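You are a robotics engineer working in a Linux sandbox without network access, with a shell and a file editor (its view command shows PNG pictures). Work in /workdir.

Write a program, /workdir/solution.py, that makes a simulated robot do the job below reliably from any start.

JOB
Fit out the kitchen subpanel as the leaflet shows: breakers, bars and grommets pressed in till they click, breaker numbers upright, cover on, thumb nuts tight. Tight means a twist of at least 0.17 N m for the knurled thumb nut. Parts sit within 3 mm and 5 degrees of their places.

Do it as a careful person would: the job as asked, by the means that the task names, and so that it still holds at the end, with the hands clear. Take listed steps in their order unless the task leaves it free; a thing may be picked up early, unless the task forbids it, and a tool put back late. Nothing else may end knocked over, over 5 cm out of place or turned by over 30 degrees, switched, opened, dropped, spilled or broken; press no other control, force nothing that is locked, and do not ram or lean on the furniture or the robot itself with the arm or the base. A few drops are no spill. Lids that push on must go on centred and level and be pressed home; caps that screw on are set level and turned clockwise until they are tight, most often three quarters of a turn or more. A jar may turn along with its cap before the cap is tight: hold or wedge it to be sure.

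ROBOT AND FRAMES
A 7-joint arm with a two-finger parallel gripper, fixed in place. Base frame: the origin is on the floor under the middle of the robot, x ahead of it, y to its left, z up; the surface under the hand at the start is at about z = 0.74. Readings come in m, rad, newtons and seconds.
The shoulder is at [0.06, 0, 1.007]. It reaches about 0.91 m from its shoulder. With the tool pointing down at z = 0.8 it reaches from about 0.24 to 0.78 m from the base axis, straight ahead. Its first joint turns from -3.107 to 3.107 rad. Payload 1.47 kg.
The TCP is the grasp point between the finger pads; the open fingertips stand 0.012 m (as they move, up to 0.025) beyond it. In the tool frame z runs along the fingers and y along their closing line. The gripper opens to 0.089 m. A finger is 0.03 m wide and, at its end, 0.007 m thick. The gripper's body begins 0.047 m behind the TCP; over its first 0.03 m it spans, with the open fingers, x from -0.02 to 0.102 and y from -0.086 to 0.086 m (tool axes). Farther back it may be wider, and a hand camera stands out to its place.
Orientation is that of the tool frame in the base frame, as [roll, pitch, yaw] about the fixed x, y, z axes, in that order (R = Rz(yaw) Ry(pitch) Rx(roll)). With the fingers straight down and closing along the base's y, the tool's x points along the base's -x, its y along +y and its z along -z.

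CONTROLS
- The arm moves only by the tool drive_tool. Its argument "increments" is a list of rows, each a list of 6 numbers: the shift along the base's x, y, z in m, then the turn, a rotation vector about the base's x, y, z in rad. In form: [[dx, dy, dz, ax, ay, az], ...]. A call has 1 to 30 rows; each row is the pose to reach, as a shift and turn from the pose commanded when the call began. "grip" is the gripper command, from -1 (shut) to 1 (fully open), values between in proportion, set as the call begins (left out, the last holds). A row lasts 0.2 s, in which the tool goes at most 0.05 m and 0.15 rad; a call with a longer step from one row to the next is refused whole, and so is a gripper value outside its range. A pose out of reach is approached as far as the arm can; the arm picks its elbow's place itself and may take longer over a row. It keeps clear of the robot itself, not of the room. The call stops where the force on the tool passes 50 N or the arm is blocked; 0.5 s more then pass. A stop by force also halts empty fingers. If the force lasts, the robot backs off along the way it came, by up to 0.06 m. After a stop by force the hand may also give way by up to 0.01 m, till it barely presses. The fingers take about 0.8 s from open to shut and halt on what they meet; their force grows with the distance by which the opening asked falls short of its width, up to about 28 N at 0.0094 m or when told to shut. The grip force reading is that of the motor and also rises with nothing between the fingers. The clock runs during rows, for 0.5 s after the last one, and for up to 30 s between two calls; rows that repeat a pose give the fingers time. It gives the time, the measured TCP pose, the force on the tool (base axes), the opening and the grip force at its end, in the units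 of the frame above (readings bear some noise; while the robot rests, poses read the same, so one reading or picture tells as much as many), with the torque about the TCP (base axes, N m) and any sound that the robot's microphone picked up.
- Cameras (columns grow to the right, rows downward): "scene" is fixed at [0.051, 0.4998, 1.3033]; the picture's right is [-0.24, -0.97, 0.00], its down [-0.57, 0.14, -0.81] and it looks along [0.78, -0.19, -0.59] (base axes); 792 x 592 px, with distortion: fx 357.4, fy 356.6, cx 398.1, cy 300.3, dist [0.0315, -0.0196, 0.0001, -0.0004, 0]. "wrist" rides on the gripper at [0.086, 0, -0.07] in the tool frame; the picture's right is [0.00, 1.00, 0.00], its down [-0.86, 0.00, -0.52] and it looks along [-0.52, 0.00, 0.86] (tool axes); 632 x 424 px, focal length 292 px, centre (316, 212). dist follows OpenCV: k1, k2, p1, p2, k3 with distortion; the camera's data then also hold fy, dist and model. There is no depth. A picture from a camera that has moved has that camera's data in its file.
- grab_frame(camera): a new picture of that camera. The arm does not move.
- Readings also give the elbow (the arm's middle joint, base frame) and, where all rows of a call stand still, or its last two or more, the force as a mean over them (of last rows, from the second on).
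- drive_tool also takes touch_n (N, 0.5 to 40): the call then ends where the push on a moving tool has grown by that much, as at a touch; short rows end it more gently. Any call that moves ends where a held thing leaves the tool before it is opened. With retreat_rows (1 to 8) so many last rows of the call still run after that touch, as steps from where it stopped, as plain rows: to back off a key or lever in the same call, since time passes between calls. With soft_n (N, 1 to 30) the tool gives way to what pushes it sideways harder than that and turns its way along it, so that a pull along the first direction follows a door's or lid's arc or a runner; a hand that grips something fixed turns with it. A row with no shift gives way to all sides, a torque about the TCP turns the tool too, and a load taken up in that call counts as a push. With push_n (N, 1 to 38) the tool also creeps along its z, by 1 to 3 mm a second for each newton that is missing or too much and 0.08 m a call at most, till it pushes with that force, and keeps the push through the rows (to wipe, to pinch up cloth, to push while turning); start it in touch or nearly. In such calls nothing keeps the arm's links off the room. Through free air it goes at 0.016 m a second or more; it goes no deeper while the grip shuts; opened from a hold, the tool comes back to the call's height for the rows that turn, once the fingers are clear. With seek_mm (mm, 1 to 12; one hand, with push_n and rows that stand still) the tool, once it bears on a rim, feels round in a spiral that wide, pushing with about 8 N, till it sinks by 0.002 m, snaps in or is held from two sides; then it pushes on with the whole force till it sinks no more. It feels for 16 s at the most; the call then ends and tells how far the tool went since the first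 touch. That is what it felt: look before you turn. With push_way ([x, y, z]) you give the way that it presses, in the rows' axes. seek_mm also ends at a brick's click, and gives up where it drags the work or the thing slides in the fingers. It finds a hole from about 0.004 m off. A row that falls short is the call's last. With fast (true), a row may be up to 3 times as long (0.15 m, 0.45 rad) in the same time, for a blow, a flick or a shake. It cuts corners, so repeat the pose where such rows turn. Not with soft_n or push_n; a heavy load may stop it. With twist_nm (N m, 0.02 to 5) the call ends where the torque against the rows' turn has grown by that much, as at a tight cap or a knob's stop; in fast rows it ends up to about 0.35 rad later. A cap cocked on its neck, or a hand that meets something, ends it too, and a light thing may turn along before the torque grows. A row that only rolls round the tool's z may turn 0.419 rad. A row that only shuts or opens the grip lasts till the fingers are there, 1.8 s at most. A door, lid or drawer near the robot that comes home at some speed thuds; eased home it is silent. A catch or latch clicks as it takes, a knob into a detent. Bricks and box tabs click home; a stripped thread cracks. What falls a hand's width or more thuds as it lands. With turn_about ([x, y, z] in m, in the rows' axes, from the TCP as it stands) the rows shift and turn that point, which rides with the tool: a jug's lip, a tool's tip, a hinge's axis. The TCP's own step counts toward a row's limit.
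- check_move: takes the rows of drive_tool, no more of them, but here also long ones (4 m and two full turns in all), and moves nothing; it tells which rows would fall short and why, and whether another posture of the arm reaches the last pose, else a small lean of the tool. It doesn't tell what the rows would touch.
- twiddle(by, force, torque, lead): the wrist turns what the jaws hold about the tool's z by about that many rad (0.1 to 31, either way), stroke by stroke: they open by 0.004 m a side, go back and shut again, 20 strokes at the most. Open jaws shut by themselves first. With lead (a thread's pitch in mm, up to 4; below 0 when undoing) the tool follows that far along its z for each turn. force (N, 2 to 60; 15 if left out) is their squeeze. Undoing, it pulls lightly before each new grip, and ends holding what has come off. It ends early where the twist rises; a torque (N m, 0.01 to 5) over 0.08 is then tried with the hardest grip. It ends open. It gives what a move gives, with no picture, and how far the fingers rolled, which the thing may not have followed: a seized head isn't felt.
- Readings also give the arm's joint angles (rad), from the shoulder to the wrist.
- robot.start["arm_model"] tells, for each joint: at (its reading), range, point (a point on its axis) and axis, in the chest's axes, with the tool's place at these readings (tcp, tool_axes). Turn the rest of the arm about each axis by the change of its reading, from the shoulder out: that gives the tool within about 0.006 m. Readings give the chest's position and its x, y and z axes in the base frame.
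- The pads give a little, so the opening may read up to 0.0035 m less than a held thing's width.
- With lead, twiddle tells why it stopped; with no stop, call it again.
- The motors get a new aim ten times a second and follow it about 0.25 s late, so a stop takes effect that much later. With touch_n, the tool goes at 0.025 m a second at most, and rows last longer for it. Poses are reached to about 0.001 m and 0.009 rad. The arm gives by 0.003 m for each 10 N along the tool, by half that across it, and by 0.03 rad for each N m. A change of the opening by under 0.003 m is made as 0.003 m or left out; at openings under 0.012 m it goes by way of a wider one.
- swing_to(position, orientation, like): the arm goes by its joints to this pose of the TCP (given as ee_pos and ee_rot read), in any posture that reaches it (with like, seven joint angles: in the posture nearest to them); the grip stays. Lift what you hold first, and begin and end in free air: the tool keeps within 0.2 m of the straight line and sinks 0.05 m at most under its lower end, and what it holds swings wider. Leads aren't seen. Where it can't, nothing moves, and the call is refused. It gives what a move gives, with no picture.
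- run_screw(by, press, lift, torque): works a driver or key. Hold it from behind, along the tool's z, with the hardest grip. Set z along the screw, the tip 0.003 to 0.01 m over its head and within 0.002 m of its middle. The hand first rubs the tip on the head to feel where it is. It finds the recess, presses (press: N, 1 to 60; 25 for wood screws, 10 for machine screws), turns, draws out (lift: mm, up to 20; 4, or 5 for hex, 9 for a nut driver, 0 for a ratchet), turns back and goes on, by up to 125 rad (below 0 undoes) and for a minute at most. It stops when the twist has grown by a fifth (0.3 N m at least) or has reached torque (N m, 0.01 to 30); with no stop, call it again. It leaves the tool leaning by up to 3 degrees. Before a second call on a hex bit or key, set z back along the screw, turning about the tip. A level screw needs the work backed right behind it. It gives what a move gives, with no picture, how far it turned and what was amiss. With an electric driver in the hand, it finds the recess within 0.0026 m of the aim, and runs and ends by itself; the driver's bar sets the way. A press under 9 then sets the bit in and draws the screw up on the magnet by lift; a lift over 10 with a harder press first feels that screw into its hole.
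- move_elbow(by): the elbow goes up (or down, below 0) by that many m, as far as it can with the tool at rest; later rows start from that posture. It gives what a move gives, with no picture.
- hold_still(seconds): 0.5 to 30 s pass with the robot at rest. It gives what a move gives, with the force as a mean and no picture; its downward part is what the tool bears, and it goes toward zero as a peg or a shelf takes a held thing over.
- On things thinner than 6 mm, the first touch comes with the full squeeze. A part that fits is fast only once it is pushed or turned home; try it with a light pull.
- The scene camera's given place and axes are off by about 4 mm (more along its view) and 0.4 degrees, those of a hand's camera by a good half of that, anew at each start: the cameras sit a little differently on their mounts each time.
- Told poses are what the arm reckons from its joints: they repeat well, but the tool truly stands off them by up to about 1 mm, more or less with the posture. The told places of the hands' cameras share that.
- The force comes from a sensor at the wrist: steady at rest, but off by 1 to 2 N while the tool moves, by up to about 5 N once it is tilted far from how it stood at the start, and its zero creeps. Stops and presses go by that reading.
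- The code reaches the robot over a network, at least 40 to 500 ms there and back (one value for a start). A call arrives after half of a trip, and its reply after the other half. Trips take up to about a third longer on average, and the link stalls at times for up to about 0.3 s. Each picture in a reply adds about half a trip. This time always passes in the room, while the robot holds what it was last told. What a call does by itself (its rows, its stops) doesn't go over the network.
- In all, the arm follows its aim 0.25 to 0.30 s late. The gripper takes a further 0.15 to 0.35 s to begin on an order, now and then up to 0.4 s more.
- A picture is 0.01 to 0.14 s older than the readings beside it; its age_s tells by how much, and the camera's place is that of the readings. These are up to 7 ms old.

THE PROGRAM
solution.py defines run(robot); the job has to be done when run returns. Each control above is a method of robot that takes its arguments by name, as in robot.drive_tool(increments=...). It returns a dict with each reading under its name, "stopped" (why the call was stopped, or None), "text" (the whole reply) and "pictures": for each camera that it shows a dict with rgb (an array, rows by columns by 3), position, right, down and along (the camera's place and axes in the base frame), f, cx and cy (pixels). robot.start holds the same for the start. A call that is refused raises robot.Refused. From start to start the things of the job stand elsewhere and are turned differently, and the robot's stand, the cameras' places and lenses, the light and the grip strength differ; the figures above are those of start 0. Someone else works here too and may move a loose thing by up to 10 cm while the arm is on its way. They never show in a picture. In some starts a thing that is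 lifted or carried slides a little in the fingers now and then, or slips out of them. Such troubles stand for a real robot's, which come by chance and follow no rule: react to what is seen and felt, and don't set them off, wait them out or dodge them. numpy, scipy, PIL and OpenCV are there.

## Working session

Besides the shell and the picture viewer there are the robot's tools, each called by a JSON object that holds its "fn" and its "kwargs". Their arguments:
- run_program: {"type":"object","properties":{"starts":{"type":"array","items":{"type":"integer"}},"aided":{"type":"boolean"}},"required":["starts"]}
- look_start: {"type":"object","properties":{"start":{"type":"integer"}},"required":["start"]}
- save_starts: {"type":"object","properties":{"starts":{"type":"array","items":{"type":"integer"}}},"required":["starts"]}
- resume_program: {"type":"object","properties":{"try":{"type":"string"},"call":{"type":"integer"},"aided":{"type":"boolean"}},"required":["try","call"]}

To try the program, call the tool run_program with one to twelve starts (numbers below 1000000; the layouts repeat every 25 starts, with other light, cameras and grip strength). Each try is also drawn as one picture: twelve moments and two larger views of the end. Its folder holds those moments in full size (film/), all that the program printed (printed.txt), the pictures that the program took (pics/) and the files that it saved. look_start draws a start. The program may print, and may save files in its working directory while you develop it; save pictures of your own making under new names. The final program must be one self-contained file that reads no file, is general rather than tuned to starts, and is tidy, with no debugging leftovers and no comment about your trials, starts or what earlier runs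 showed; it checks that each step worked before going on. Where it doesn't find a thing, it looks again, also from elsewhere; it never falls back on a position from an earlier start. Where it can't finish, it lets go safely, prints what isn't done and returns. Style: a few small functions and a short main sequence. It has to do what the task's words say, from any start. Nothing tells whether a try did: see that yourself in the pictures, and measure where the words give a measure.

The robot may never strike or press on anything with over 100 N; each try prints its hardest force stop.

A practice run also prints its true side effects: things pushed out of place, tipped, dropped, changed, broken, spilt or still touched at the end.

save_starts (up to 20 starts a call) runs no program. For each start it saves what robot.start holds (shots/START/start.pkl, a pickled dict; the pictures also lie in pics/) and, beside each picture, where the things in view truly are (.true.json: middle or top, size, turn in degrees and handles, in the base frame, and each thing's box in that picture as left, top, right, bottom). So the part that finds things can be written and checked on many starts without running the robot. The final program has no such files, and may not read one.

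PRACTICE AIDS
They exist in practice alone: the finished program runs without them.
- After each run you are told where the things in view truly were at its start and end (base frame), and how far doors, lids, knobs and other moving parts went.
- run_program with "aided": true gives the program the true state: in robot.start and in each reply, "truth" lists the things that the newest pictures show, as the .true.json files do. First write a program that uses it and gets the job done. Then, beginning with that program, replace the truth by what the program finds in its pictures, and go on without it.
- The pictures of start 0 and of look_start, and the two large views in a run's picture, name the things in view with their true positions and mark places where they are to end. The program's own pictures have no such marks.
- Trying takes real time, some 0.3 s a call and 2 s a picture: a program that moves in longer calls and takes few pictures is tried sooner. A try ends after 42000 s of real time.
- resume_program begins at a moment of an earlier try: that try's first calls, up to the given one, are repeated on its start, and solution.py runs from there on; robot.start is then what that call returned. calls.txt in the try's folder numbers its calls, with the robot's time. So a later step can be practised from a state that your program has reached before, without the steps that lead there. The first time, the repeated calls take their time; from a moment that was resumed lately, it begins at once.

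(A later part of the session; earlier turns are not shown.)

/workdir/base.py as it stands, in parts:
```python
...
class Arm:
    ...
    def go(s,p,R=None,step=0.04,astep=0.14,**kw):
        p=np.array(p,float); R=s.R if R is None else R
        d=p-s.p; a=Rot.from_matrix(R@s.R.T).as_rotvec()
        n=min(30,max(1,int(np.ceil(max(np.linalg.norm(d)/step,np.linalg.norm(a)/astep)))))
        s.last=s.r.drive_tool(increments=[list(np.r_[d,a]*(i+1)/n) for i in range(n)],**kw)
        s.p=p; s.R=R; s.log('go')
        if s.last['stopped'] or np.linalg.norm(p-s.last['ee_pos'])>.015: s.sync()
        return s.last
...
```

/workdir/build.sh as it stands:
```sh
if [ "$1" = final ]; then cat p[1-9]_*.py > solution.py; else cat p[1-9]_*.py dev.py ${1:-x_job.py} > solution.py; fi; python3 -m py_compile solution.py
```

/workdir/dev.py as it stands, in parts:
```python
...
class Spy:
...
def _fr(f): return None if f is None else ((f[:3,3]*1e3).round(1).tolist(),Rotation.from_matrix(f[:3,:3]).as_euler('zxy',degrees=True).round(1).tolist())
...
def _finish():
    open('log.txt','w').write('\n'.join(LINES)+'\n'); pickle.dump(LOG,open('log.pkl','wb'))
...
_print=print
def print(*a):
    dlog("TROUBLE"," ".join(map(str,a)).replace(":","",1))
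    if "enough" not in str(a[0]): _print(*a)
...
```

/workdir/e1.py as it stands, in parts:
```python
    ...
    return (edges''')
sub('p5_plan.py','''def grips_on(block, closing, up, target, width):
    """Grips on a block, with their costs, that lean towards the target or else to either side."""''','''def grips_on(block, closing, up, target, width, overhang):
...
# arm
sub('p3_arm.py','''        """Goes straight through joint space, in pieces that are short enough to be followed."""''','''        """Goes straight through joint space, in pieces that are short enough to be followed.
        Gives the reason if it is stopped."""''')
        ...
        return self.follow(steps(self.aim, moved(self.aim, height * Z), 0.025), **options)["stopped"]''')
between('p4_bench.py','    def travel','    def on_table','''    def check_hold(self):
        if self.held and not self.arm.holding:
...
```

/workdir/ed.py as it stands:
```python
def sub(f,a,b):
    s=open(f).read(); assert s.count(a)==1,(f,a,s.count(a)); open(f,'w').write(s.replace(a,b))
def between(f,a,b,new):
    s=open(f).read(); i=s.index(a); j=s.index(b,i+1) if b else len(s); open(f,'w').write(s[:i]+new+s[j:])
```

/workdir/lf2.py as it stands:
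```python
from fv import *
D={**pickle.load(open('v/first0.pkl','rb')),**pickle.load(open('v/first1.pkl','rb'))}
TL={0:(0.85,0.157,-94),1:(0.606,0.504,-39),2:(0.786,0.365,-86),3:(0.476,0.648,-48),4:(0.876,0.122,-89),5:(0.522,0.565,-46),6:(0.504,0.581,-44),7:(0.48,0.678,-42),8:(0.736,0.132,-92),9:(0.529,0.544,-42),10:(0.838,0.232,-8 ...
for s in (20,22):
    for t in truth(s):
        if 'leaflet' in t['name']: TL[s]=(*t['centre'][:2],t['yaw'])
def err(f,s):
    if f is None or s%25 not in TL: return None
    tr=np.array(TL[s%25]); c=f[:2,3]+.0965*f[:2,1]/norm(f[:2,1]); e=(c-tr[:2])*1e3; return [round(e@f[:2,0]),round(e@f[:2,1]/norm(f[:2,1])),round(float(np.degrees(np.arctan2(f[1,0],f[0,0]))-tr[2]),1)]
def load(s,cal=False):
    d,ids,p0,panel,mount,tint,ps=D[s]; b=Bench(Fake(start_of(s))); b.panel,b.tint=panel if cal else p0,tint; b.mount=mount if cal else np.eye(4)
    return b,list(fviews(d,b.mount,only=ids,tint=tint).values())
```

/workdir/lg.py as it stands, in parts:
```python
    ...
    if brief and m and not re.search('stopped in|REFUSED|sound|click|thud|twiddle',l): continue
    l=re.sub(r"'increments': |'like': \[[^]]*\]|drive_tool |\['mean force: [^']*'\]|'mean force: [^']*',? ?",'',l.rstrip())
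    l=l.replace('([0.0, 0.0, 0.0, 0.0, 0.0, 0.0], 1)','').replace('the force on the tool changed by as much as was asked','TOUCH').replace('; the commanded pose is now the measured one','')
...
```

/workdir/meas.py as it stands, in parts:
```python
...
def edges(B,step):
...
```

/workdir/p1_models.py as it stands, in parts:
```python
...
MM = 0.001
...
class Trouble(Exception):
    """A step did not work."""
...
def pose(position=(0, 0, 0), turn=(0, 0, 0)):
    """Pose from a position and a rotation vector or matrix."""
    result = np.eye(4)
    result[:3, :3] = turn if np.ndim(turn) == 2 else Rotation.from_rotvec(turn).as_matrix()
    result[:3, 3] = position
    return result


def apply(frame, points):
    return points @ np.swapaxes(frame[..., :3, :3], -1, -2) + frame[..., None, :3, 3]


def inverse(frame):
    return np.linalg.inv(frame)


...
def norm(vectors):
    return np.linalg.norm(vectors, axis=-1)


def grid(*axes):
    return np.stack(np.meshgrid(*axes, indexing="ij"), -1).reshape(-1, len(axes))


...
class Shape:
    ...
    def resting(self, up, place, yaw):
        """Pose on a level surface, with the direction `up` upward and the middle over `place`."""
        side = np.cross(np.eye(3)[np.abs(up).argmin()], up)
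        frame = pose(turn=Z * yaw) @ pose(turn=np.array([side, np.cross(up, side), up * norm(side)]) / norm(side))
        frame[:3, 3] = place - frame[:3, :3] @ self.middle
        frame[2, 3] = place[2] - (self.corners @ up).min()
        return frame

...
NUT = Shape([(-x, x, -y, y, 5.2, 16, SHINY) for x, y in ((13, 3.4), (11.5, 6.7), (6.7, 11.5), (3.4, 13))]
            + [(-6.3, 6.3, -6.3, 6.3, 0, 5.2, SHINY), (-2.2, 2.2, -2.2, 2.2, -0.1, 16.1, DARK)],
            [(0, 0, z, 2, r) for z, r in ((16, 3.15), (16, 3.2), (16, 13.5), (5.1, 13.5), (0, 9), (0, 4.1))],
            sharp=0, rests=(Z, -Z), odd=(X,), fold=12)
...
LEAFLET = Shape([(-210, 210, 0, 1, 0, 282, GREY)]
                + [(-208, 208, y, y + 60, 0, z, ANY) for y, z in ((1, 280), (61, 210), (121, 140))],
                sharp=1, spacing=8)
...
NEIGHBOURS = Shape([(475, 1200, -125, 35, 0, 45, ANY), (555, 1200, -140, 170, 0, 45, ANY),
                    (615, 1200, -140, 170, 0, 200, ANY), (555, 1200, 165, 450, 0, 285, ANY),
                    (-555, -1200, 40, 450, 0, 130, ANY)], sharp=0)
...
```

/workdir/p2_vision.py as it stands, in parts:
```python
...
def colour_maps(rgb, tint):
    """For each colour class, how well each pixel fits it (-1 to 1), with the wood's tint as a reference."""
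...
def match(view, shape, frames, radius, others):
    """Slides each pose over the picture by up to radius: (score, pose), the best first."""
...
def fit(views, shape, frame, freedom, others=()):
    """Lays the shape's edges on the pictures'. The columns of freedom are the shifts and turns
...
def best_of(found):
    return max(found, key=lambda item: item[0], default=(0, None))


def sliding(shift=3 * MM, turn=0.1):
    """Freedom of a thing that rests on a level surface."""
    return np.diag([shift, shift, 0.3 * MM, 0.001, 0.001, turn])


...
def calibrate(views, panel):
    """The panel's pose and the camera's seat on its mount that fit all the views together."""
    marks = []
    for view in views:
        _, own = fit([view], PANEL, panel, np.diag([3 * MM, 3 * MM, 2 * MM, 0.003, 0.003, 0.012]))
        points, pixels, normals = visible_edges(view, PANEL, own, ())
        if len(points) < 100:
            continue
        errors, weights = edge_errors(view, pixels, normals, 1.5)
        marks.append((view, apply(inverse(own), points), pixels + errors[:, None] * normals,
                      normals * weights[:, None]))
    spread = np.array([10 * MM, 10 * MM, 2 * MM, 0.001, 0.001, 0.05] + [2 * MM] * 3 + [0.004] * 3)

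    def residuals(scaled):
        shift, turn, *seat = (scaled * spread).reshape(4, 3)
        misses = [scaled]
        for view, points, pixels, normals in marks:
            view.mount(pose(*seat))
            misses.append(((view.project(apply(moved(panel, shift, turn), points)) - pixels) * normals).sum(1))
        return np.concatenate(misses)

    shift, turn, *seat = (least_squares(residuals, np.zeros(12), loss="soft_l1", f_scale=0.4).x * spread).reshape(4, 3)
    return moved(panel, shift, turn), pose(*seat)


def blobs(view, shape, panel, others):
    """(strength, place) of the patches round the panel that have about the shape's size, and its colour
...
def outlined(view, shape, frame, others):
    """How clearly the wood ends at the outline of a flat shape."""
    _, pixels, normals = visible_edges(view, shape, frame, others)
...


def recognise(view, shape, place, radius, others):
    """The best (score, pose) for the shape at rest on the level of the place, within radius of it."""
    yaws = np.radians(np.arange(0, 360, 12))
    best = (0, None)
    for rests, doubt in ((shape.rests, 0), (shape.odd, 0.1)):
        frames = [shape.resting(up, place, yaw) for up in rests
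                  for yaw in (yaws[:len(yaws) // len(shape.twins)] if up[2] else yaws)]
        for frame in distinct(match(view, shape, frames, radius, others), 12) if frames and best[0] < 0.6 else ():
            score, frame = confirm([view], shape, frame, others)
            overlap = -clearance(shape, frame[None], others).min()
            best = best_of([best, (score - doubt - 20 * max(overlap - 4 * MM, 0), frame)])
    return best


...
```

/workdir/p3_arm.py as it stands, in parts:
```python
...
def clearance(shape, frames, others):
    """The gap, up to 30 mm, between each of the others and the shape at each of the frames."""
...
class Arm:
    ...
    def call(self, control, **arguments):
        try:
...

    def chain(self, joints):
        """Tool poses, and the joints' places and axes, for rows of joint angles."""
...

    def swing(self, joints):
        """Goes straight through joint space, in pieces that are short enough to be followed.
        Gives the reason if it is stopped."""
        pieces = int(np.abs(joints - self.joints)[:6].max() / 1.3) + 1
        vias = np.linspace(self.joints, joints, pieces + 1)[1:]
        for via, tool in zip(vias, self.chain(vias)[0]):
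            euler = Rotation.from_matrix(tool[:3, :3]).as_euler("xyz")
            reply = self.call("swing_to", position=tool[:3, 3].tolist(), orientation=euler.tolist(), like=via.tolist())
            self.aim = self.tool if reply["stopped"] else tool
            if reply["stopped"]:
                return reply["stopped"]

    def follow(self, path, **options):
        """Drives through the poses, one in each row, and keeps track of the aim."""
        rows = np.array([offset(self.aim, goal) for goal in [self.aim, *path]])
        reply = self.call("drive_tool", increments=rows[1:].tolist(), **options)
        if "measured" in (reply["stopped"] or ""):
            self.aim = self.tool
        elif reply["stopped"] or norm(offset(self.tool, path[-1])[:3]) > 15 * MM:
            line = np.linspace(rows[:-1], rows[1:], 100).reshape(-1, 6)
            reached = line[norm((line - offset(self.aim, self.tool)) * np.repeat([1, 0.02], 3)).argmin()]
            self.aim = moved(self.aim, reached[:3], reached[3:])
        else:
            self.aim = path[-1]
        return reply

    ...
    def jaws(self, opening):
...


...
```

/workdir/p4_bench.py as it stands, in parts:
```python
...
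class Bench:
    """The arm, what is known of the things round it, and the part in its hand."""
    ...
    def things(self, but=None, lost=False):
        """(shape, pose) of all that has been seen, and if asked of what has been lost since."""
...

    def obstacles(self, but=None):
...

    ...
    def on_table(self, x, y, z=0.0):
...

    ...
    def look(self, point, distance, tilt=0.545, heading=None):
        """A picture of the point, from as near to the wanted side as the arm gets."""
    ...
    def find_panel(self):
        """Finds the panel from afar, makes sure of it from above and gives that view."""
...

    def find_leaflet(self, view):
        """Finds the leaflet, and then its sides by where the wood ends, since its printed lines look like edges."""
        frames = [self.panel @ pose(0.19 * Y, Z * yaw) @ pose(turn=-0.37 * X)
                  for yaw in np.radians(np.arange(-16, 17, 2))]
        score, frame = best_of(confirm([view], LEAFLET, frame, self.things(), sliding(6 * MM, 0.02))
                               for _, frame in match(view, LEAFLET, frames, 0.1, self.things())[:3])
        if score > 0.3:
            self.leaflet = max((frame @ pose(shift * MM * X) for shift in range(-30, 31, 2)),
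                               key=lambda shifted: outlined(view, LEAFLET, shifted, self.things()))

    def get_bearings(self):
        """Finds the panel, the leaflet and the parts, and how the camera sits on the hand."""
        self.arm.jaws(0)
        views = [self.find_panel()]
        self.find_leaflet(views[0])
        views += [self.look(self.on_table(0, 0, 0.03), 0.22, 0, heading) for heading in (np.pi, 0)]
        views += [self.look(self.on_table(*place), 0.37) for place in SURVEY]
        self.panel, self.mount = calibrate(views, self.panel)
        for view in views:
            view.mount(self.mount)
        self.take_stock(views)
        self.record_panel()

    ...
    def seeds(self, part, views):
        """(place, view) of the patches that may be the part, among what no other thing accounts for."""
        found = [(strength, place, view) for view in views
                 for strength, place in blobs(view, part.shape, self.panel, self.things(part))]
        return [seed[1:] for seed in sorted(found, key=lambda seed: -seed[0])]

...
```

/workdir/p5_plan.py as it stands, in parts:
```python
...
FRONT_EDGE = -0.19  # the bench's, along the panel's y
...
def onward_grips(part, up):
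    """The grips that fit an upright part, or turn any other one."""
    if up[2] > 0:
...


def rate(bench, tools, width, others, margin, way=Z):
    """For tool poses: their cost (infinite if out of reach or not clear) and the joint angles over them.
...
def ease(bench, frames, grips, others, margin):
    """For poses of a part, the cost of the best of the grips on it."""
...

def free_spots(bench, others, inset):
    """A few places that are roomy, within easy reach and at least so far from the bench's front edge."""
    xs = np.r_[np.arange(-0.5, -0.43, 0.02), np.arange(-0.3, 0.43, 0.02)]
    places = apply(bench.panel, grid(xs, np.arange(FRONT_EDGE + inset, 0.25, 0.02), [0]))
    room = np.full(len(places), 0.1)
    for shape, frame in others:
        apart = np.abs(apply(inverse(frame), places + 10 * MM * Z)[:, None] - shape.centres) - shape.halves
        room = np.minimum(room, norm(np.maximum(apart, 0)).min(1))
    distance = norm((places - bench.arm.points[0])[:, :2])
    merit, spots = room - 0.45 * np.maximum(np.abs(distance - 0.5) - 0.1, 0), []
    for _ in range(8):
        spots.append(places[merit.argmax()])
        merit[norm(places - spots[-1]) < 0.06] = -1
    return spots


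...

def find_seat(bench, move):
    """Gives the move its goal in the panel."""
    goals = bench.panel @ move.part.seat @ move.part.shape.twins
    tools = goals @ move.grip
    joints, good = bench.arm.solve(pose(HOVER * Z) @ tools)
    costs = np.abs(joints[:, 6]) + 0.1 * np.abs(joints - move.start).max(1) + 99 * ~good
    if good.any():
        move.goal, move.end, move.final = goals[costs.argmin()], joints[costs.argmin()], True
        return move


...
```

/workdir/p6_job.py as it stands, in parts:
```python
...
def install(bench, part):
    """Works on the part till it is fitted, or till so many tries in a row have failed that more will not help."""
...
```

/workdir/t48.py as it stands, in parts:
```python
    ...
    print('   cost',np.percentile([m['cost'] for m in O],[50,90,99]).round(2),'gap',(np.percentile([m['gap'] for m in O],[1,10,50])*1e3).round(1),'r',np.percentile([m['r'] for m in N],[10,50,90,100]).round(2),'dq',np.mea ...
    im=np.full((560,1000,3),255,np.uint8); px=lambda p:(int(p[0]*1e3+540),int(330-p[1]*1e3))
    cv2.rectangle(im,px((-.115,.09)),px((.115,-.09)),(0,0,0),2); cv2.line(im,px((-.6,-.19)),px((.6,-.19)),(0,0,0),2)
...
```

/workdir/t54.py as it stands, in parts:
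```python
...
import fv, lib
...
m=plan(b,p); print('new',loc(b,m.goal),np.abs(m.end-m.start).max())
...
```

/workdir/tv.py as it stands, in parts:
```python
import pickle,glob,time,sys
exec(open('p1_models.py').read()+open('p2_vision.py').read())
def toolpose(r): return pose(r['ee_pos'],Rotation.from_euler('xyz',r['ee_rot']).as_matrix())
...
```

```bash
cd /workdir; export OMP_NUM_THREADS=1 OPENBLAS_NUM_THREADS=1; python3 - <<'E'
from ed import *
between('p5_plan.py','def free_spots','def find_seat','''def exposure(bench, places):
    """How far the places lie in the strip along the bench's front edge, off which a falling part may bounce."""
    return np.maximum(FRONT_EDGE + 0.18 - apply(inverse(bench.panel), places)[:, 1], 0)


def free_spots(bench, others):
    """A few places on the bench that are roomy, within easy reach and away from its edge."""
    xs = np.r_[np.arange(-0.5, -0.43, 0.02), np.arange(-0.3, 0.43, 0.02)]
    places = apply(bench.panel, grid(xs, np.arange(FRONT_EDGE + 0.1, 0.25, 0.02), [0]))
    room = np.full(len(places), 0.1)
    for shape, frame in others:
        apart = np.abs(apply(inverse(frame), places + 10 * MM * Z)[:, None] - shape.centres) - shape.halves
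        room = np.minimum(room, norm(np.maximum(apart, 0)).min(1))
    distance = norm((places - bench.arm.points[0])[:, :2])
    merit, spots = room - 0.45 * np.maximum(np.abs(distance - 0.5) - 0.1, 0) - 0.5 * exposure(bench, places), []
    for _ in range(12):
        spots.append(places[merit.argmax()])
        merit[norm(places - spots[-1]) < 0.06] = -1
    return spots


def find_spot(bench, move, up):
    """Gives the move a goal near by on the bench, with that axis up, from which the part can be taken on."""
    part, others = move.part, bench.obstacles(move.part)
    goals = np.array([part.shape.resting(up, place, yaw) for place in free_spots(bench, others)
                      for yaw in np.arange(12) * np.pi / 6])
    risks = 2.5 * norm(goals[:, :3, 3] - part.middle) + 14 * exposure(bench, goals[:, :3, 3])
    for margin in (8 * MM, 4 * MM):
        costs, joints = rate(bench, goals @ move.grip, move.width, others, margin)
        costs[clearance(part.shape, goals, others).min(0) < 2 * margin] = np.inf
        costs += 0.15 * np.abs(joints - move.start).max(1) + risks
        best = np.argsort(costs)[:min(36, np.isfinite(costs).sum())]
        onward = ease(bench, goals[best], onward_grips(part, up), others, margin)
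        if np.isfinite(onward).any():
            k = best[np.argmin(costs[best] + onward)]
            move.goal, move.end = goals[k], joints[k]
            return move


''')
sub('p5_plan.py','''            return move
    raise Trouble("there is no way to take it")''','''            return move
    part.lost = True
    raise Trouble("there is no way to take it")''')
between('p3_arm.py','    def swing(self','    def follow','''    def swing(self, joints):
        """Goes straight through joint space, in pieces that are short enough to be followed; with a load, so short
        that it gathers little speed and is not thrown if it slips. Gives the reason if it is stopped."""
        loaded, track = self.holding, self.chain(np.linspace(self.joints, joints, 20))[0][:, :3, 3]
        pieces = max(np.abs(joints - self.joints)[:6].max() / 1.3, loaded * norm(np.diff(track, axis=0)).sum() / 0.09)
        vias = np.linspace(self.joints, joints, int(pieces) + 2)[1:]
        for via, tool in zip(vias, self.chain(vias)[0]):
            euler = Rotation.from_matrix(tool[:3, :3]).as_euler("xyz")
            reply = self.call("swing_to", position=tool[:3, 3].tolist(), orientation=euler.tolist(), like=via.tolist())
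            self.aim = self.tool if reply["stopped"] else tool
            if reply["stopped"] or (loaded and not self.holding):
                return reply["stopped"] or "the load is gone"

''')
between('p4_bench.py','    def find_leaflet','    def get_bearings','''    def find_leaflet(self, view):
        """Finds the leaflet in the view, or else in others. Failing that, all the room it may take stays barred."""
        places = (self.on_table(x, 0.1) for x in (0, -0.08, 0.08))
        for view in itertools.chain([view], (self.look(place, 0.42, heading=-np.pi / 2) for place in places)):
            score, frame = recognise_leaflet(view, self.panel, self.things())
            if score > 3:
                self.leaflet = frame
                return

''')
sub('p4_bench.py','''        """(place, view) of the patches that may be the part, among what no other thing accounts for."""
        found = [(strength, place, view) for view in views
                 for strength, place in blobs(view, part.shape, self.panel, self.things(part))]
''','''        """(place, view) of the patches that may be the part, among what no other thing or kit accounts for."""
        found = [(strength, place, view) for view in views
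                 for strength, place in blobs(view, part.shape, self.panel, self.things(part))
                 if clearance(NUT, pose(place)[None], [(NEIGHBOURS, self.panel)]).min() > 0]
''')
sub('p2_vision.py','''def recognise(view, shape, place''','''def recognise_leaflet(view, panel, others):
    """The best (score, pose) for the leaflet. It goes by where the wood ends, as printed lines look like edges."""
    frames = [panel @ pose(0.19 * Y, Z * yaw) @ pose(turn=-0.37 * X) for yaw in np.radians(np.arange(-16, 17, 2))]
    found = match(view, LEAFLET, frames, 0.1, others)[:9]
    for count, reach in ((3, 30), (3, 9), (1, 3)):
        steps = grid(*[np.arange(-3, 4) * reach / 3] * 2, [0])
        tried = [[frame @ pose(turn=0.37 * X) @ pose(step * MM * [1, 0.4, 0], Z * turn * reach / 1000)
                  @ pose(turn=-0.37 * X) for step in steps for turn in (-1, 0, 1)] for _, frame in found]
        found = [best_of((outlined(view, LEAFLET, frame, others), frame) for frame in row) for row in tried]
        found = sorted(found, key=lambda item: -item[0])[:count]
    return found[0]


def recognise(view, shape, place''')
E
cat > t55.py <<'E'
from lf2 import *
def A(view,panel,others):
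    frames = [panel @ pose(0.19 * Y, Z * yaw) @ pose(turn=-0.37 * X) for yaw in np.radians(np.arange(-16, 17, 2))]
    frames = [fit([view], LEAFLET, frame, sliding(6 * MM, 0.02), others)[1] for _, frame in match(view, LEAFLET, frames, 0.1, others)]
    return best_of((outlined(view, LEAFLET, f, others), f) for frame in frames for f in [frame @ pose(k * MM * X) for k in range(-30, 31, 3)])
for s in sorted(D)[int(sys.argv[1])::2]:
    b,vs=load(s); o=[]
    for F in (A,recognise_leaflet):
        t=time.process_time(); sc,f=F(vs[0],b.panel,b.things()); o.append((round(float(sc),1),err(f,s),round(time.process_time()-t,1)))
    print(repr((s,o)))
E
(python3 t55.py 0 > v/o1.txt & python3 t55.py 1 > v/o2.txt; wait); cat v/o1.txt v/o2.txt | python3 -c "
import sys,numpy as np
R=[eval(l) for l in sys.stdin]; print([r for r in R if r[0]==272])
for k in (0,1):
    E=np.array([[o[k][0],*o[k][1],o[k][2]] for s,o in R if o[k][1]]); print(np.percentile(E,[0,5,50,95,100],axis=0).round(1))"
```

```text
[(272, [(4.2, [0, 1, -0.6], 0.5), (4.2, [0, 1, -0.7], 1.6)])]
[[ 4.  -6.  -2.  -0.7  0.4]
 [ 4.1 -5.  -1.  -0.6  0.4]
 [ 4.6  0.   3.   0.1  0.5]
 [ 5.   4.   5.7  0.5  0.5]
 [ 5.2  5.   7.   0.5  0.6]]
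[[ 3.3 -5.  -2.  -1.1  1.5]
 [ 4.1 -5.  -1.  -0.7  1.5]
 [ 4.6  0.   3.   0.1  1.6]
 [ 5.   4.   5.7  0.5  1.7]
 [ 5.3  5.   7.   0.5  1.8]]
```

```bash
cd /workdir; export OMP_NUM_THREADS=1 OPENBLAS_NUM_THREADS=1; python3 - <<'E'
from ed import *
between('p2_vision.py','    found = match(view, LEAFLET, frames, 0.1, others)[:9]','def recognise(view','''    frames = [fit([view], LEAFLET, frame, sliding(6 * MM, 0.02), others)[1]
              for _, frame in match(view, LEAFLET, frames, 0.1, others)]
    frames = [frame @ pose(shift * MM * X) for frame in frames for shift in range(-30, 31, 2)]
    return best_of((outlined(view, LEAFLET, frame, others), frame) for frame in frames)


''')
E
cat > t56.py <<'E'
from lf2 import *
rng=np.random.default_rng(int(sys.argv[1])); R=[]
for s in sorted(D)[int(sys.argv[1])::2]:
    b,vs=load(s); v=vs[0]; rgb=v.rgb
    for k in range(3):
        im=cv2.GaussianBlur(rgb,(0,0),rng.uniform(.3,1.2))*rng.uniform(.7,1.15)*(1+rng.normal(size=3)*.04)+rng.normal(size=rgb.shape)*3
        v.rgb=np.float32(np.clip(im,0,255)); v.maps=colour_maps(v.rgb,None)*v.free[...,None]
        sc,f=recognise_leaflet(v,b.panel,b.things()); e=err(f,s)
        if e:
            R.append([sc,*e])
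            if sc<3.5 or max(abs(e[0]),abs(e[1]))>9: print(s,round(sc,1),e)
print(len(R),np.percentile(R,[0,50,100],axis=0).round(1).tolist())
E
(python3 t56.py 0 & python3 t56.py 1; wait); (python3 t47.py 0 13 new2 & python3 t47.py 13 25 new2; wait); python3 - <<'E'
from ed import *
sub('t48.py',"    im=np.full","    L=np.array([np.linalg.norm(m['path'][0]-m['path'][-1]) for m in N]); print('   set-down carry length',L.mean().round(3),'>30cm',(L>.3).mean().round(3),'all',np.mean([np.linalg.norm(np.diff(m['path'],axis=0),axis=1).sum() for m in O]).round(3))\n    im=np.full")
E
python3 t48.py old new new2; sed -i '/^fs=free_spots/d' t54.py; python3 t54.py | tail -1
```

```text
265 0.2 [-137, -96, 5.6]
69 [[0.2, -137.0, -96.0, -0.7], [4.6, 0.0, 2.0, 0.1], [5.2, 5.0, 6.0, 5.6]]
72 [[3.9, -5.0, -2.0, -0.7], [4.5, 1.0, 3.0, 0.1], [5.0, 5.0, 7.0, 0.5]]
6 left nut !
old moves 581 set-downs 309 | share of carry within 10/13/16 cm of edge (outside the box) [0.066, 0.138, 0.2] | over box in set-down moves 0.042
   cost [1.08 2.58 3.81] gap [ 5.4 12.4 30. ] r [0.53 0.61 0.7  0.79] dq 1.72 spot Y [-0.09 -0.09 -0.07  0.03  0.13  0.21]
   set-down carry length 0.188 >30cm 0.197 all 0.273
new moves 581 set-downs 309 | share of carry within 10/13/16 cm of edge (outside the box) [0.027, 0.042, 0.077] | over box in set-down moves 0.044
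   cost [1.13 2.64 4.  ] gap [ 5.4 11.9 30. ] r [0.55 0.63 0.7  0.79] dq 1.86 spot Y [-0.09 -0.01 -0.01  0.07  0.13  0.21]
   set-down carry length 0.185 >30cm 0.191 all 0.269
new2 moves 581 set-downs 309 | share of carry within 10/13/16 cm of edge (outside the box) [0.031, 0.053, 0.094] | over box in set-down moves 0.031
   cost [1.13 2.61 3.8 ] gap [ 5.4 12.  30. ] r [0.56 0.63 0.7  0.79] dq 1.87 spot Y [-0.09 -0.03  0.03  0.09  0.13  0.23]
   set-down carry length 0.138 >30cm 0.11 all 0.245
new ([-257.9, -2.3, 13.0], [-90.0, 75.0, -90.0]) 1.7612481586672986
```

```bash
cd /workdir; export OMP_NUM_THREADS=1 OPENBLAS_NUM_THREADS=1; cat > x_leaf.py <<'E'


def run(robot):
    b=Bench(Spy(robot))
    try:
        b.arm.jaws(0); v=b.find_panel()
        for x in (None,0,-0.08,0.08):
            if x is not None: v=b.look(b.on_table(x,0.1),0.42,heading=-np.pi/2)
            s,f=recognise_leaflet(v,b.panel,b.things()); _print(x,round(s,1),_fr(inverse(b.panel)@f))
        b.get_bearings()
        for p in b.parts[:2]: install(b,p)
    finally: _finish()
E
sh build.sh x_leaf.py; (python3 rg.py 0 60 0.7 > v/o1.txt 2>&1 &  python3 rp.py 0 80 tight; wait; cat v/o1.txt)
```

```text
[('stF', 26), ('F', 17), ('sF', 12), ('tF', 10), ('sttF', 6), ('ttF', 6), ('RsRsPsF', 1), ('PstF', 1), ('PtF', 1)] 100s
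8 20 left nut [0 0 1] [-253.  249.] r0.84 yaw-52 lf [-249.   78.] !
[('stF', 26), ('sF', 20), ('tF', 11), ('F', 2), ('!', 1)] draws 402 122s
```

{"fn": "run_program", "kwargs": {"starts": [272,267]}}

```text
start 272: the program ran to its end; ended at 280 s after 142 calls; force stops 0; side effects: none; picture: runs/026_start272/film.png
truly, at the start (base frame, m): steel panel cover middle [0.494, 0.139, 0.764], turned 133.0 degrees; grey double breaker middle [0.216, 0.504, 0.771], turned 176.0 degrees; red breaker middle [0.178, 0.687, 0.752], turned -101.0 degrees; blue breaker middle [0.293, 0.594, 0.752], turned -136.0 degrees; red breaker middle [0.112, 0.581, 0.752], turned 140.0 degrees; yellow breaker middle [0.082, 0.455, 0.771], turned -78.0 degrees; white neutral bar middle [0.566, 0.278, 0.747], turned -27.0 degrees; green ground bar middle [0.631, 0.171, 0.755], turned -45.0 degrees; cable grommet middle [0.721, 0.339, 0.748], turned 156.0 degrees; cable grommet middle [0.652, 0.222, 0.748], turned 152.0 degrees; knurled thumb nut middle [0.315, 0.746, 0.748], turned -104.0 degrees; knurled thumb nut middle [0.295, 0.678, 0.748], turned -142.0 degrees
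truly, at the end (base frame, m): steel panel cover middle [0.494, 0.139, 0.764], turned 133.0 degrees; grey double breaker middle [0.321, 0.407, 0.793], turned -45.0 degrees; red breaker middle [0.178, 0.687, 0.752], turned -101.0 degrees; blue breaker middle [0.293, 0.594, 0.752], turned -136.0 degrees; red breaker middle [0.351, 0.378, 0.793], turned -45.0 degrees; yellow breaker middle [0.082, 0.455, 0.771], turned -78.0 degrees; white neutral bar middle [0.566, 0.278, 0.747], turned -27.0 degrees; green ground bar middle [0.631, 0.171, 0.755], turned -45.0 degrees; cable grommet middle [0.721, 0.339, 0.748], turned 156.0 degrees; cable grommet middle [0.652, 0.222, 0.748], turned 152.0 degrees; knurled thumb nut middle [0.315, 0.746, 0.748], turned -104.0 degrees; knurled thumb nut middle [0.295, 0.678, 0.748], turned -142.0 degrees; subpanel leaflet middle [0.525, 0.554, 0.873], turned -44.0 degrees
None 4.3 ([-14.3, 178.1, -0.0], [0.8, -21.2, -0.3])
0 2.6 ([-14.7, 177.0, -0.0], [0.8, -21.2, -0.3])
-0.08 3.2 ([-4.0, 176.6, -0.0], [0.8, -21.2, -0.3])
0.08 3.0 ([-18.7, 177.6, -0.0], [0.8, -21.2, -0.3])
grey breaker: it does not go into its place

start 267: the program ran to its end; ended at 170 s after 82 calls; force stops 0; side effects: none; picture: runs/026_start267/film.png
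truly, at the start (base frame, m): steel panel cover middle [0.437, 0.178, 0.764], turned -45.0 degrees; grey double breaker middle [0.067, 0.515, 0.771], turned 179.0 degrees; red breaker middle [0.139, 0.33, 0.771], turned 45.0 degrees; blue breaker middle [0.058, 0.688, 0.752], turned -66.0 degrees; red breaker middle [0.115, 0.628, 0.752], turned 125.0 degrees; yellow breaker middle [-0.002, 0.448, 0.752], turned -138.0 degrees; white neutral bar middle [0.694, 0.379, 0.747], turned -26.0 degrees; green ground bar middle [0.663, 0.27, 0.747], turned 30.0 degrees; cable grommet middle [0.588, 0.373, 0.748], turned 3.0 degrees; cable grommet middle [0.584, 0.297, 0.748], turned 71.0 degrees; knurled thumb nut middle [0.276, 0.585, 0.748], turned -65.0 degrees; knurled thumb nut middle [0.163, 0.543, 0.748], turned 162.0 degrees; subpanel leaflet middle [0.397, 0.662, 0.873], turned -43.0 degrees
truly, at the end (base frame, m): steel panel cover middle [0.437, 0.178, 0.764], turned -45.0 degrees; grey double breaker middle [0.25, 0.478, 0.793], turned -45.0 degrees; red breaker middle [0.139, 0.33, 0.771], turned 45.0 degrees; blue breaker middle [0.058, 0.688, 0.752], turned -66.0 degrees; red breaker middle [0.28, 0.448, 0.793], turned -45.0 degrees; yellow breaker middle [-0.002, 0.448, 0.752], turned -138.0 degrees; white neutral bar middle [0.694, 0.379, 0.747], turned -26.0 degrees; green ground bar middle [0.663, 0.27, 0.747], turned 30.0 degrees; cable grommet middle [0.588, 0.373, 0.748], turned 3.0 degrees; cable grommet middle [0.584, 0.297, 0.748], turned 71.0 degrees; knurled thumb nut middle [0.276, 0.585, 0.748], turned -65.0 degrees; knurled thumb nut middle [0.163, 0.543, 0.748], turned 162.0 degrees; subpanel leaflet middle [0.397, 0.662, 0.873],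 turned -43.0 degrees
None 4.3 ([-80.1, 165.1, -0.0], [2.4, -21.2, -0.9])
0 2.6 ([-81.7, 163.8, 0.0], [2.4, -21.2, -0.9])
-0.08 2.2 ([-82.2, 164.1, 0.0], [2.5, -21.2, -0.9])
0.08 3.7 ([-82.9, 163.6, 0.0], [2.4, -21.2, -0.9])
```

```bash
cd /workdir; export OMP_NUM_THREADS=1 OPENBLAS_NUM_THREADS=1; python3 - <<'E'
from ed import *
sub('p4_bench.py','''        places = (self.on_table(x, 0.1) for x in (0, -0.08, 0.08))
        for view in itertools.chain([view], (self.look(place, 0.42, heading=-np.pi / 2) for place in places)):
            score, frame = recognise_leaflet(view, self.panel, self.things())
            if score > 3:''','''        places = (self.on_table(x, y) for x, y in ((0.05, 0.02), (-0.05, 0.02), (0, 0.05)))
        for view in itertools.chain([view], (self.look(place, 0.37, heading=-np.pi / 2) for place in places)):
            score, frame = recognise_leaflet(view, self.panel, self.things())
            if score > 2.5:''')
E
n=$(grep -n "^MOVE" runs/026_start272/log.txt | head -1 | cut -d: -f1); sed -n "$n,+150p" runs/026_start272/log.txt | grep -v "^[0-9]* drive_tool.*, 4)}\|pic$" | sed "s/'increments': //; s/'like': //; s/ M \[[^]]*\]//; s/drive_tool/d/; s/swing_to {[^}]*}/sw/" | grep -v "^[0-9]* d {(\[-\?0.0, -\?0.0, 4.0" | cut -c1-150 | awk 'NR<=22 || /left|gauge|MOVE|TROUBLE|seated|sight/' | head -75
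```

```text
MOVE grey breaker 45 0.4 True tilt 0 
31 d {([0.2, -0.3, -80.2, 0.1, 0.3, 3.0], 5), 'touch_n': 6, 'grip': 0.3} t 65.8 [0.2175, 0.5042, 0.805] F [-0.1, 0.2, 0.2] w 0.0577 0.0   
   left -0.1
32 d {([0.0, 0.0, 0.0, 0.0, 0.0, 0.0], 1), 'grip': -1.0} t 67.9 [0.2174, 0.5042, 0.8053] F [0.2, 0.4, -0.1] w 0.0448 27.6   
34 sw t 72.0 [0.2745, 0.4588, 0.9016] F [-0.1, 0.2, -2.1] w 0.0448 27.0 0.04  
35 sw t 74.4 [0.3216, 0.4072, 0.9075] F [-0.1, 0.1, -2.2] w 0.0448 27.5 0.11  
36 d {([0.0, 0.0, 0.0, 0.0, 0.0, 0.0], 1)} t 75.4 [0.3219, 0.4072, 0.9076] F [-0.2, 0.2, -2.3] w 0.0448 27.9   
   gauge [ -0.6  -0.    0.7   0.3 -16.   -1.3]
38 d {([0.5, -0.4, -81.6, 12.3, 11.5, -1.0], 13), 'touch_n': 3} t 80.7 [0.3221, 0.4068, 0.8363] F [-0.5, -0.1, -2.0] w 0.0448 27.6  stopped in row 10:
   left 10.5
40 d {([0.5, -0.5, -14.5, -0.0, -0.0, 0.0], 10), 'touch_n': 3} t 83.6 [0.322, 0.4071, 0.836] F [-0.2, -0.3, -1.9] w 0.0448 27.8  stopped in row 6: the
   left 10.2
42 d {([-1.0, 1.0, -14.2, 0.0, 0.0, 0.0], 10), 'touch_n': 3} t 86.5 [0.3218, 0.4071, 0.8368] F [0.5, -0.5, -2.1] w 0.0448 28.1  stopped in row 5: the 
   left 11.0
44 d {([1.5, -1.5, -15.0, 0.0, 0.0, 0.0], 10), 'touch_n': 3} t 89.4 [0.3224, 0.4066, 0.8361] F [-0.5, 0.1, -2.4] w 0.0448 28.4  stopped in row 7: the 
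   left 10.3
46 d {([-2.0, 2.0, -14.3, 0.0, 0.0, 0.0], 10), 'touch_n': 3} t 92.2 [0.3215, 0.4072, 0.8362] F [0.6, -0.7, -2.1] w 0.0448 28.1  stopped in row 6: the 
   left 10.4
48 d {([1.8, -0.6, -14.4, 0.0, 0.0, 0.0], 10), 'touch_n': 3} t 95.0 [0.3225, 0.4073, 0.8365] F [-0.6, -0.4, -2.1] w 0.0448 27.9  stopped in row 6: the
   left 10.7
50 d {([-1.7, -0.8, -14.7, 0.0, 0.0, 0.0], 10), 'touch_n': 3} t 98.1 [0.3216, 0.4076, 0.8358] F [0.4, 0.0, -0.3] w 0.0448 27.9  stopped in row 7: the 
   left 10.0
   left 12.0
   left 10.3
   left 10.6
   left 15.4
   left 10.3
   left 10.6
   left 11.4
   left 11.8
   left 12.4
   left 16.7
   left 11.2
   left 15.5
   left 10.7
   left 17.7
TROUBLE grey breaker it does not go into its place
   [sight 0.6s] ('grey breaker', ([-199.5, 19.4, -0.2], [-139.3, -0.1, -0.0]))
MOVE grey breaker 45 0.4 True tilt 0 
   left -0.1
   gauge [-0.4  0.1  0.6 -2.5 -6.1 -1. ]
   left 3.0
   seated [ 0.9 -0.8 -1.2  1.7 -0.2  3.1]
   [sight 1.1s] ('left red breaker', ([-357.6, -2.6, 11.7], [179.9, -4.7, 90.0]))
MOVE left red breaker 45 2.2 False tilt -27 
   left -0.1
   gauge [ 1.7  0.1  0.9 -0.2 34.8  0.7]
   left 9.3
   [sight 0.6s] ('left red breaker', ([-280.3, 11.0, -0.1], [-164.9, -0.1, 0.0]))
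MOVE left red breaker 45 0.4 True tilt 0 
   left -0.4
```

```bash
cd /workdir; export OMP_NUM_THREADS=1 OPENBLAS_NUM_THREADS=1; grep -n "sight\|TROUBLE" runs/026_start272/log.txt | head -4 | cut -c1-140; n=$(grep -n "TROUBLE" runs/026_start272/log.txt | head -1 | cut -d: -f1); sed -n "$((n-9)),$((n+22))p" runs/026_start272/log.txt | grep "^[0-9]" | sed "s/'increments': //; s/ M \[[^]]*\]//; s/drive_tool/d/; s/swing_to {[^}]*}/sw/; s/ F \[[^]]*\]//" | cut -c1-125; cat gv.py
```

```text
59:   [sight 0.4s] ('grey breaker', ([-198.2, 19.4, -0.3], [-139.1, -0.1, 0.0]))
137:TROUBLE grey breaker it does not go into its place
152:   [sight 0.6s] ('grey breaker', ([-199.5, 19.4, -0.2], [-139.3, -0.1, -0.0]))
177:   [sight 1.1s] ('left red breaker', ([-357.6, -2.6, 11.7], [179.9, -4.7, 90.0]))
76 d {([0.0, 0.0, 4.0, 0.0, 0.0, 0.0], 1)} t 135.7 [0.321, 0.4061, 0.8402] w 0.0451 28.0   
77 d {([0.0, 0.0, 80.0, 0.0, 0.0, 0.0], 4)} t 137.3 [0.3214, 0.4058, 0.9213] w 0.0451 28.1   
78 sw t 139.8 [0.2742, 0.4582, 0.9042] w 0.0448 27.7 0.06  
79 sw t 142.2 [0.2173, 0.5047, 0.8848] w 0.0448 27.9 0.02  
80 d {([-0.5, 0.0, -89.3, -1.5, -16.0, -1.3], 12), 'touch_n': 3} t 146.5 [0.2164, 0.5046, 0.8135] w 0.0448 28.4  stopped in r
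81 d {([0.0, 0.0, 0.0, 0.0, 0.0, 0.0], 1), 'grip': 0.3} t 147.8 [0.2166, 0.5047, 0.8137] w 0.0577 0.1   
82 d {([0.0, 0.0, 80.0, 0.0, 0.0, 0.0], 4)} t 149.4 [0.2165, 0.5041, 0.8933] w 0.0577 0.1   
83 d {([0.0, 0.0, 0.0, 0.0, 0.0, 0.0], 1), 'grip': -1.0} t 151.3 [0.2165, 0.5043, 0.8937] w 0.0 23.3   
84 sw t 153.1 [0.3169, 0.4119, 0.9032] w 0.0 22.8 0.01  
85 pic
86 sw t 158.7 [0.3262, 0.4033, 0.9028] w 0.0 23.3 0.13  
87 pic
88 sw t 164.1 [0.1793, 0.5045, 0.9666] w 0.0 22.8 0.11  
89 pic
90 sw t 170.1 [0.2161, 0.5052, 0.8854] w 0.0 22.9 0.04  
91 d {([0.0, 0.0, 0.0, 0.0, 0.0, 0.0], 1), 'grip': 1.0} t 172.1 [0.2161, 0.5051, 0.8852] w 0.0888 0.0   
92 pic
93 d {([0.1, 0.1, -80.1, 0.3, -0.3, -1.4], 5), 'touch_n': 6, 'grip': 0.3} t 177.4 [0.2162, 0.5053, 0.8052] w 0.058 0.1   
94 d {([0.0, 0.0, 0.0, 0.0, 0.0, 0.0], 1), 'grip': -1.0} t 179.3 [0.2162, 0.5053, 0.8054] w 0.0448 27.8   
95 d {([0.0, 0.0, 90.0, 0.0, 0.0, 0.0], 4)} t 180.8 [0.2164, 0.5049, 0.8953] w 0.0448 28.1   
96 sw t 183.9 [0.2736, 0.4594, 0.9026] w 0.0448 27.6 0.01  
97 sw t 186.9 [0.3216, 0.4079, 0.9072] w 0.0448 28.1 0.04  
# gauge overlays: RUN:picid ...
from lib import *
o=[]
for a in sys.argv[1:]:
    d,i=a.split(':'); d=glob.glob('runs/'+d)[0]; L=pickle.load(open(d+'/log.pkl','rb'))
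    for k in map(int,i.split(',')):
        st=[l for l in L if l[0]=='gauge' and l[5]==k][0]; V,_=run_views(d,st[2],[k]); v=V[k]; p=parts_in_order()[st[6]]
        fr=v.told@inverse(CAMERA)@inverse(st[7]); c=apply(fr,p.shape.middle[None])[0]
        o+=[crop(v,p.shape,fr,a.split('_')[1][:7]+f' {k}',c,380,dr=False),crop(v,p.shape,fr,'',c,380)]
        T=[t for t in [l for l in L if l[0]=='pic' and l[1]==k][0][4] if key(p) in t['name'] and norm(np.array(t['centre'])-c)<.02]
        print(k,p.name,(c*1e3).round(1),[(t['centre'],t['yaw'],t['tilt']) for t in T])
sheet(o,4)
```

```bash
cd /workdir && cat build.sh && sh build.sh final && cp solution.py old/final_d.py && mkdir -p old/c13 && cp p[1-9]_*.py old/c13/ && wc solution.py && awk 'length>120' solution.py | wc -l && python3 -c "import ast;ast.parse(open('solution.py').read());print('ok')" && ls runs | tail -5
```

```text
if [ "$1" = final ]; then cat p[1-9]_*.py > solution.py; else cat p[1-9]_*.py dev.py ${1:-x_job.py} > solution.py; fi; python3 -m py_compile solution.py
 1587 10634 80892 solution.py
0
ok
025_start272
025_start273
025_start274
026_start267
026_start272
```

```bash
cd /workdir && diff old/final_c.py solution.py
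```

```text
570a571,579
> def recognise_leaflet(view, panel, others):
>     """The best (score, pose) for the leaflet. It goes by where the wood ends, as printed lines look like edges."""
>     frames = [panel @ pose(0.19 * Y, Z * yaw) @ pose(turn=-0.37 * X) for yaw in np.radians(np.arange(-16, 17, 2))]
>     frames = [fit([view], LEAFLET, frame, sliding(6 * MM, 0.02), others)[1]
>               for _, frame in match(view, LEAFLET, frames, 0.1, others)]
>     frames = [frame @ pose(shift * MM * X) for frame in frames for shift in range(-30, 31, 2)]
>     return best_of((outlined(view, LEAFLET, frame, others), frame) for frame in frames)
> 
> 
761,764c770,774
<         """Goes straight through joint space, in pieces that are short enough to be followed.
<         Gives the reason if it is stopped."""
<         pieces = int(np.abs(joints - self.joints)[:6].max() / 1.3) + 1
<         vias = np.linspace(self.joints, joints, pieces + 1)[1:]
---
>         """Goes straight through joint space, in pieces that are short enough to be followed; with a load, so short
>         that it gathers little speed and is not thrown if it slips. Gives the reason if it is stopped."""
>         loaded, track = self.holding, self.chain(np.linspace(self.joints, joints, 20))[0][:, :3, 3]
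>         pieces = max(np.abs(joints - self.joints)[:6].max() / 1.3, loaded * norm(np.diff(track, axis=0)).sum() / 0.09)
>         vias = np.linspace(self.joints, joints, int(pieces) + 2)[1:]
769,770c779,780
<             if reply["stopped"]:
<                 return reply["stopped"]
---
>             if reply["stopped"] or (loaded and not self.holding):
>                 return reply["stopped"] or "the load is gone"
916,923c926,932
<         """Finds the leaflet, and then its sides by where the wood ends, since its printed lines look like edges."""
<         frames = [self.panel @ pose(0.19 * Y, Z * yaw) @ pose(turn=-0.37 * X)
<                   for yaw in np.radians(np.arange(-16, 17, 2))]
<         score, frame = best_of(confirm([view], LEAFLET, frame, self.things(), sliding(6 * MM, 0.02))
<                                for _, frame in match(view, LEAFLET, frames, 0.1, self.things())[:3])
<         if score > 0.3:
<             self.leaflet = max((frame @ pose(shift * MM * X) for shift in range(-30, 31, 2)),
<                                key=lambda shifted: outlined(view, LEAFLET, shifted, self.things()))
---
>         """Finds the leaflet in the view, or else in others. Failing that, all the room it may take stays barred."""
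>         places = (self.on_table(x, y) for x, y in ((0.05, 0.02), (-0.05, 0.02), (0, 0.05)))
>         for view in itertools.chain([view], (self.look(place, 0.37, heading=-np.pi / 2) for place in places)):
>             score, frame = recognise_leaflet(view, self.panel, self.things())
>             if score > 2.5:
>                 self.leaflet = frame
>                 return
965c974
<         """(place, view) of the patches that may be the part, among what no other thing accounts for."""
---
>         """(place, view) of the patches that may be the part, among what no other thing or kit accounts for."""
967c976,977
<                  for strength, place in blobs(view, part.shape, self.panel, self.things(part))]
---
>                  for strength, place in blobs(view, part.shape, self.panel, self.things(part))
>                  if clearance(NUT, pose(place)[None], [(NEIGHBOURS, self.panel)]).min() > 0]
1177,1178c1187,1193
< def free_spots(bench, others, inset):
<     """A few places that are roomy, within easy reach and at least so far from the bench's front edge."""
---
> def exposure(bench, places):
>     """How far the places lie in the strip along the bench's front edge, off which a falling part may bounce."""
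>     return np.maximum(FRONT_EDGE + 0.18 - apply(inverse(bench.panel), places)[:, 1], 0)
> 
> 
> def free_spots(bench, others):
>     """A few places on the bench that are roomy, within easy reach and away from its edge."""
1180c1195
<     places = apply(bench.panel, grid(xs, np.arange(FRONT_EDGE + inset, 0.25, 0.02), [0]))
---
>     places = apply(bench.panel, grid(xs, np.arange(FRONT_EDGE + 0.1, 0.25, 0.02), [0]))
1186,1187c1201,1202
<     merit, spots = room - 0.45 * np.maximum(np.abs(distance - 0.5) - 0.1, 0), []
<     for _ in range(8):
---
>     merit, spots = room - 0.45 * np.maximum(np.abs(distance - 0.5) - 0.1, 0) - 0.5 * exposure(bench, places), []
>     for _ in range(12):
1194,1195c1209
<     """Gives the move a goal on the bench, with that axis up, from which the part can be taken on.
<     If it can be had, the goal is so far from the edge that a part which falls there stays on the bench."""
---
>     """Gives the move a goal near by on the bench, with that axis up, from which the part can be taken on."""
1197,1199c1211,1214
<     for inset, margin in ((0.18, 8 * MM), (0.14, 8 * MM), (0.1, 8 * MM), (0.1, 4 * MM)):
<         goals = np.array([part.shape.resting(up, place, yaw) for place in free_spots(bench, others, inset)
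<                           for yaw in np.arange(12) * np.pi / 6])
---
>     goals = np.array([part.shape.resting(up, place, yaw) for place in free_spots(bench, others)
>                       for yaw in np.arange(12) * np.pi / 6])
>     risks = 2.5 * norm(goals[:, :3, 3] - part.middle) + 14 * exposure(bench, goals[:, :3, 3])
>     for margin in (8 * MM, 4 * MM):
1202,1203c1217,1218
<         costs += 0.15 * np.abs(joints - move.start).max(1) + norm(goals[:, :3, 3] - part.middle)
<         best = np.argsort(costs)[:min(24, np.isfinite(costs).sum())]
---
>         costs += 0.15 * np.abs(joints - move.start).max(1) + risks
>         best = np.argsort(costs)[:min(36, np.isfinite(costs).sum())]
1263a1279
>     part.lost = True
```

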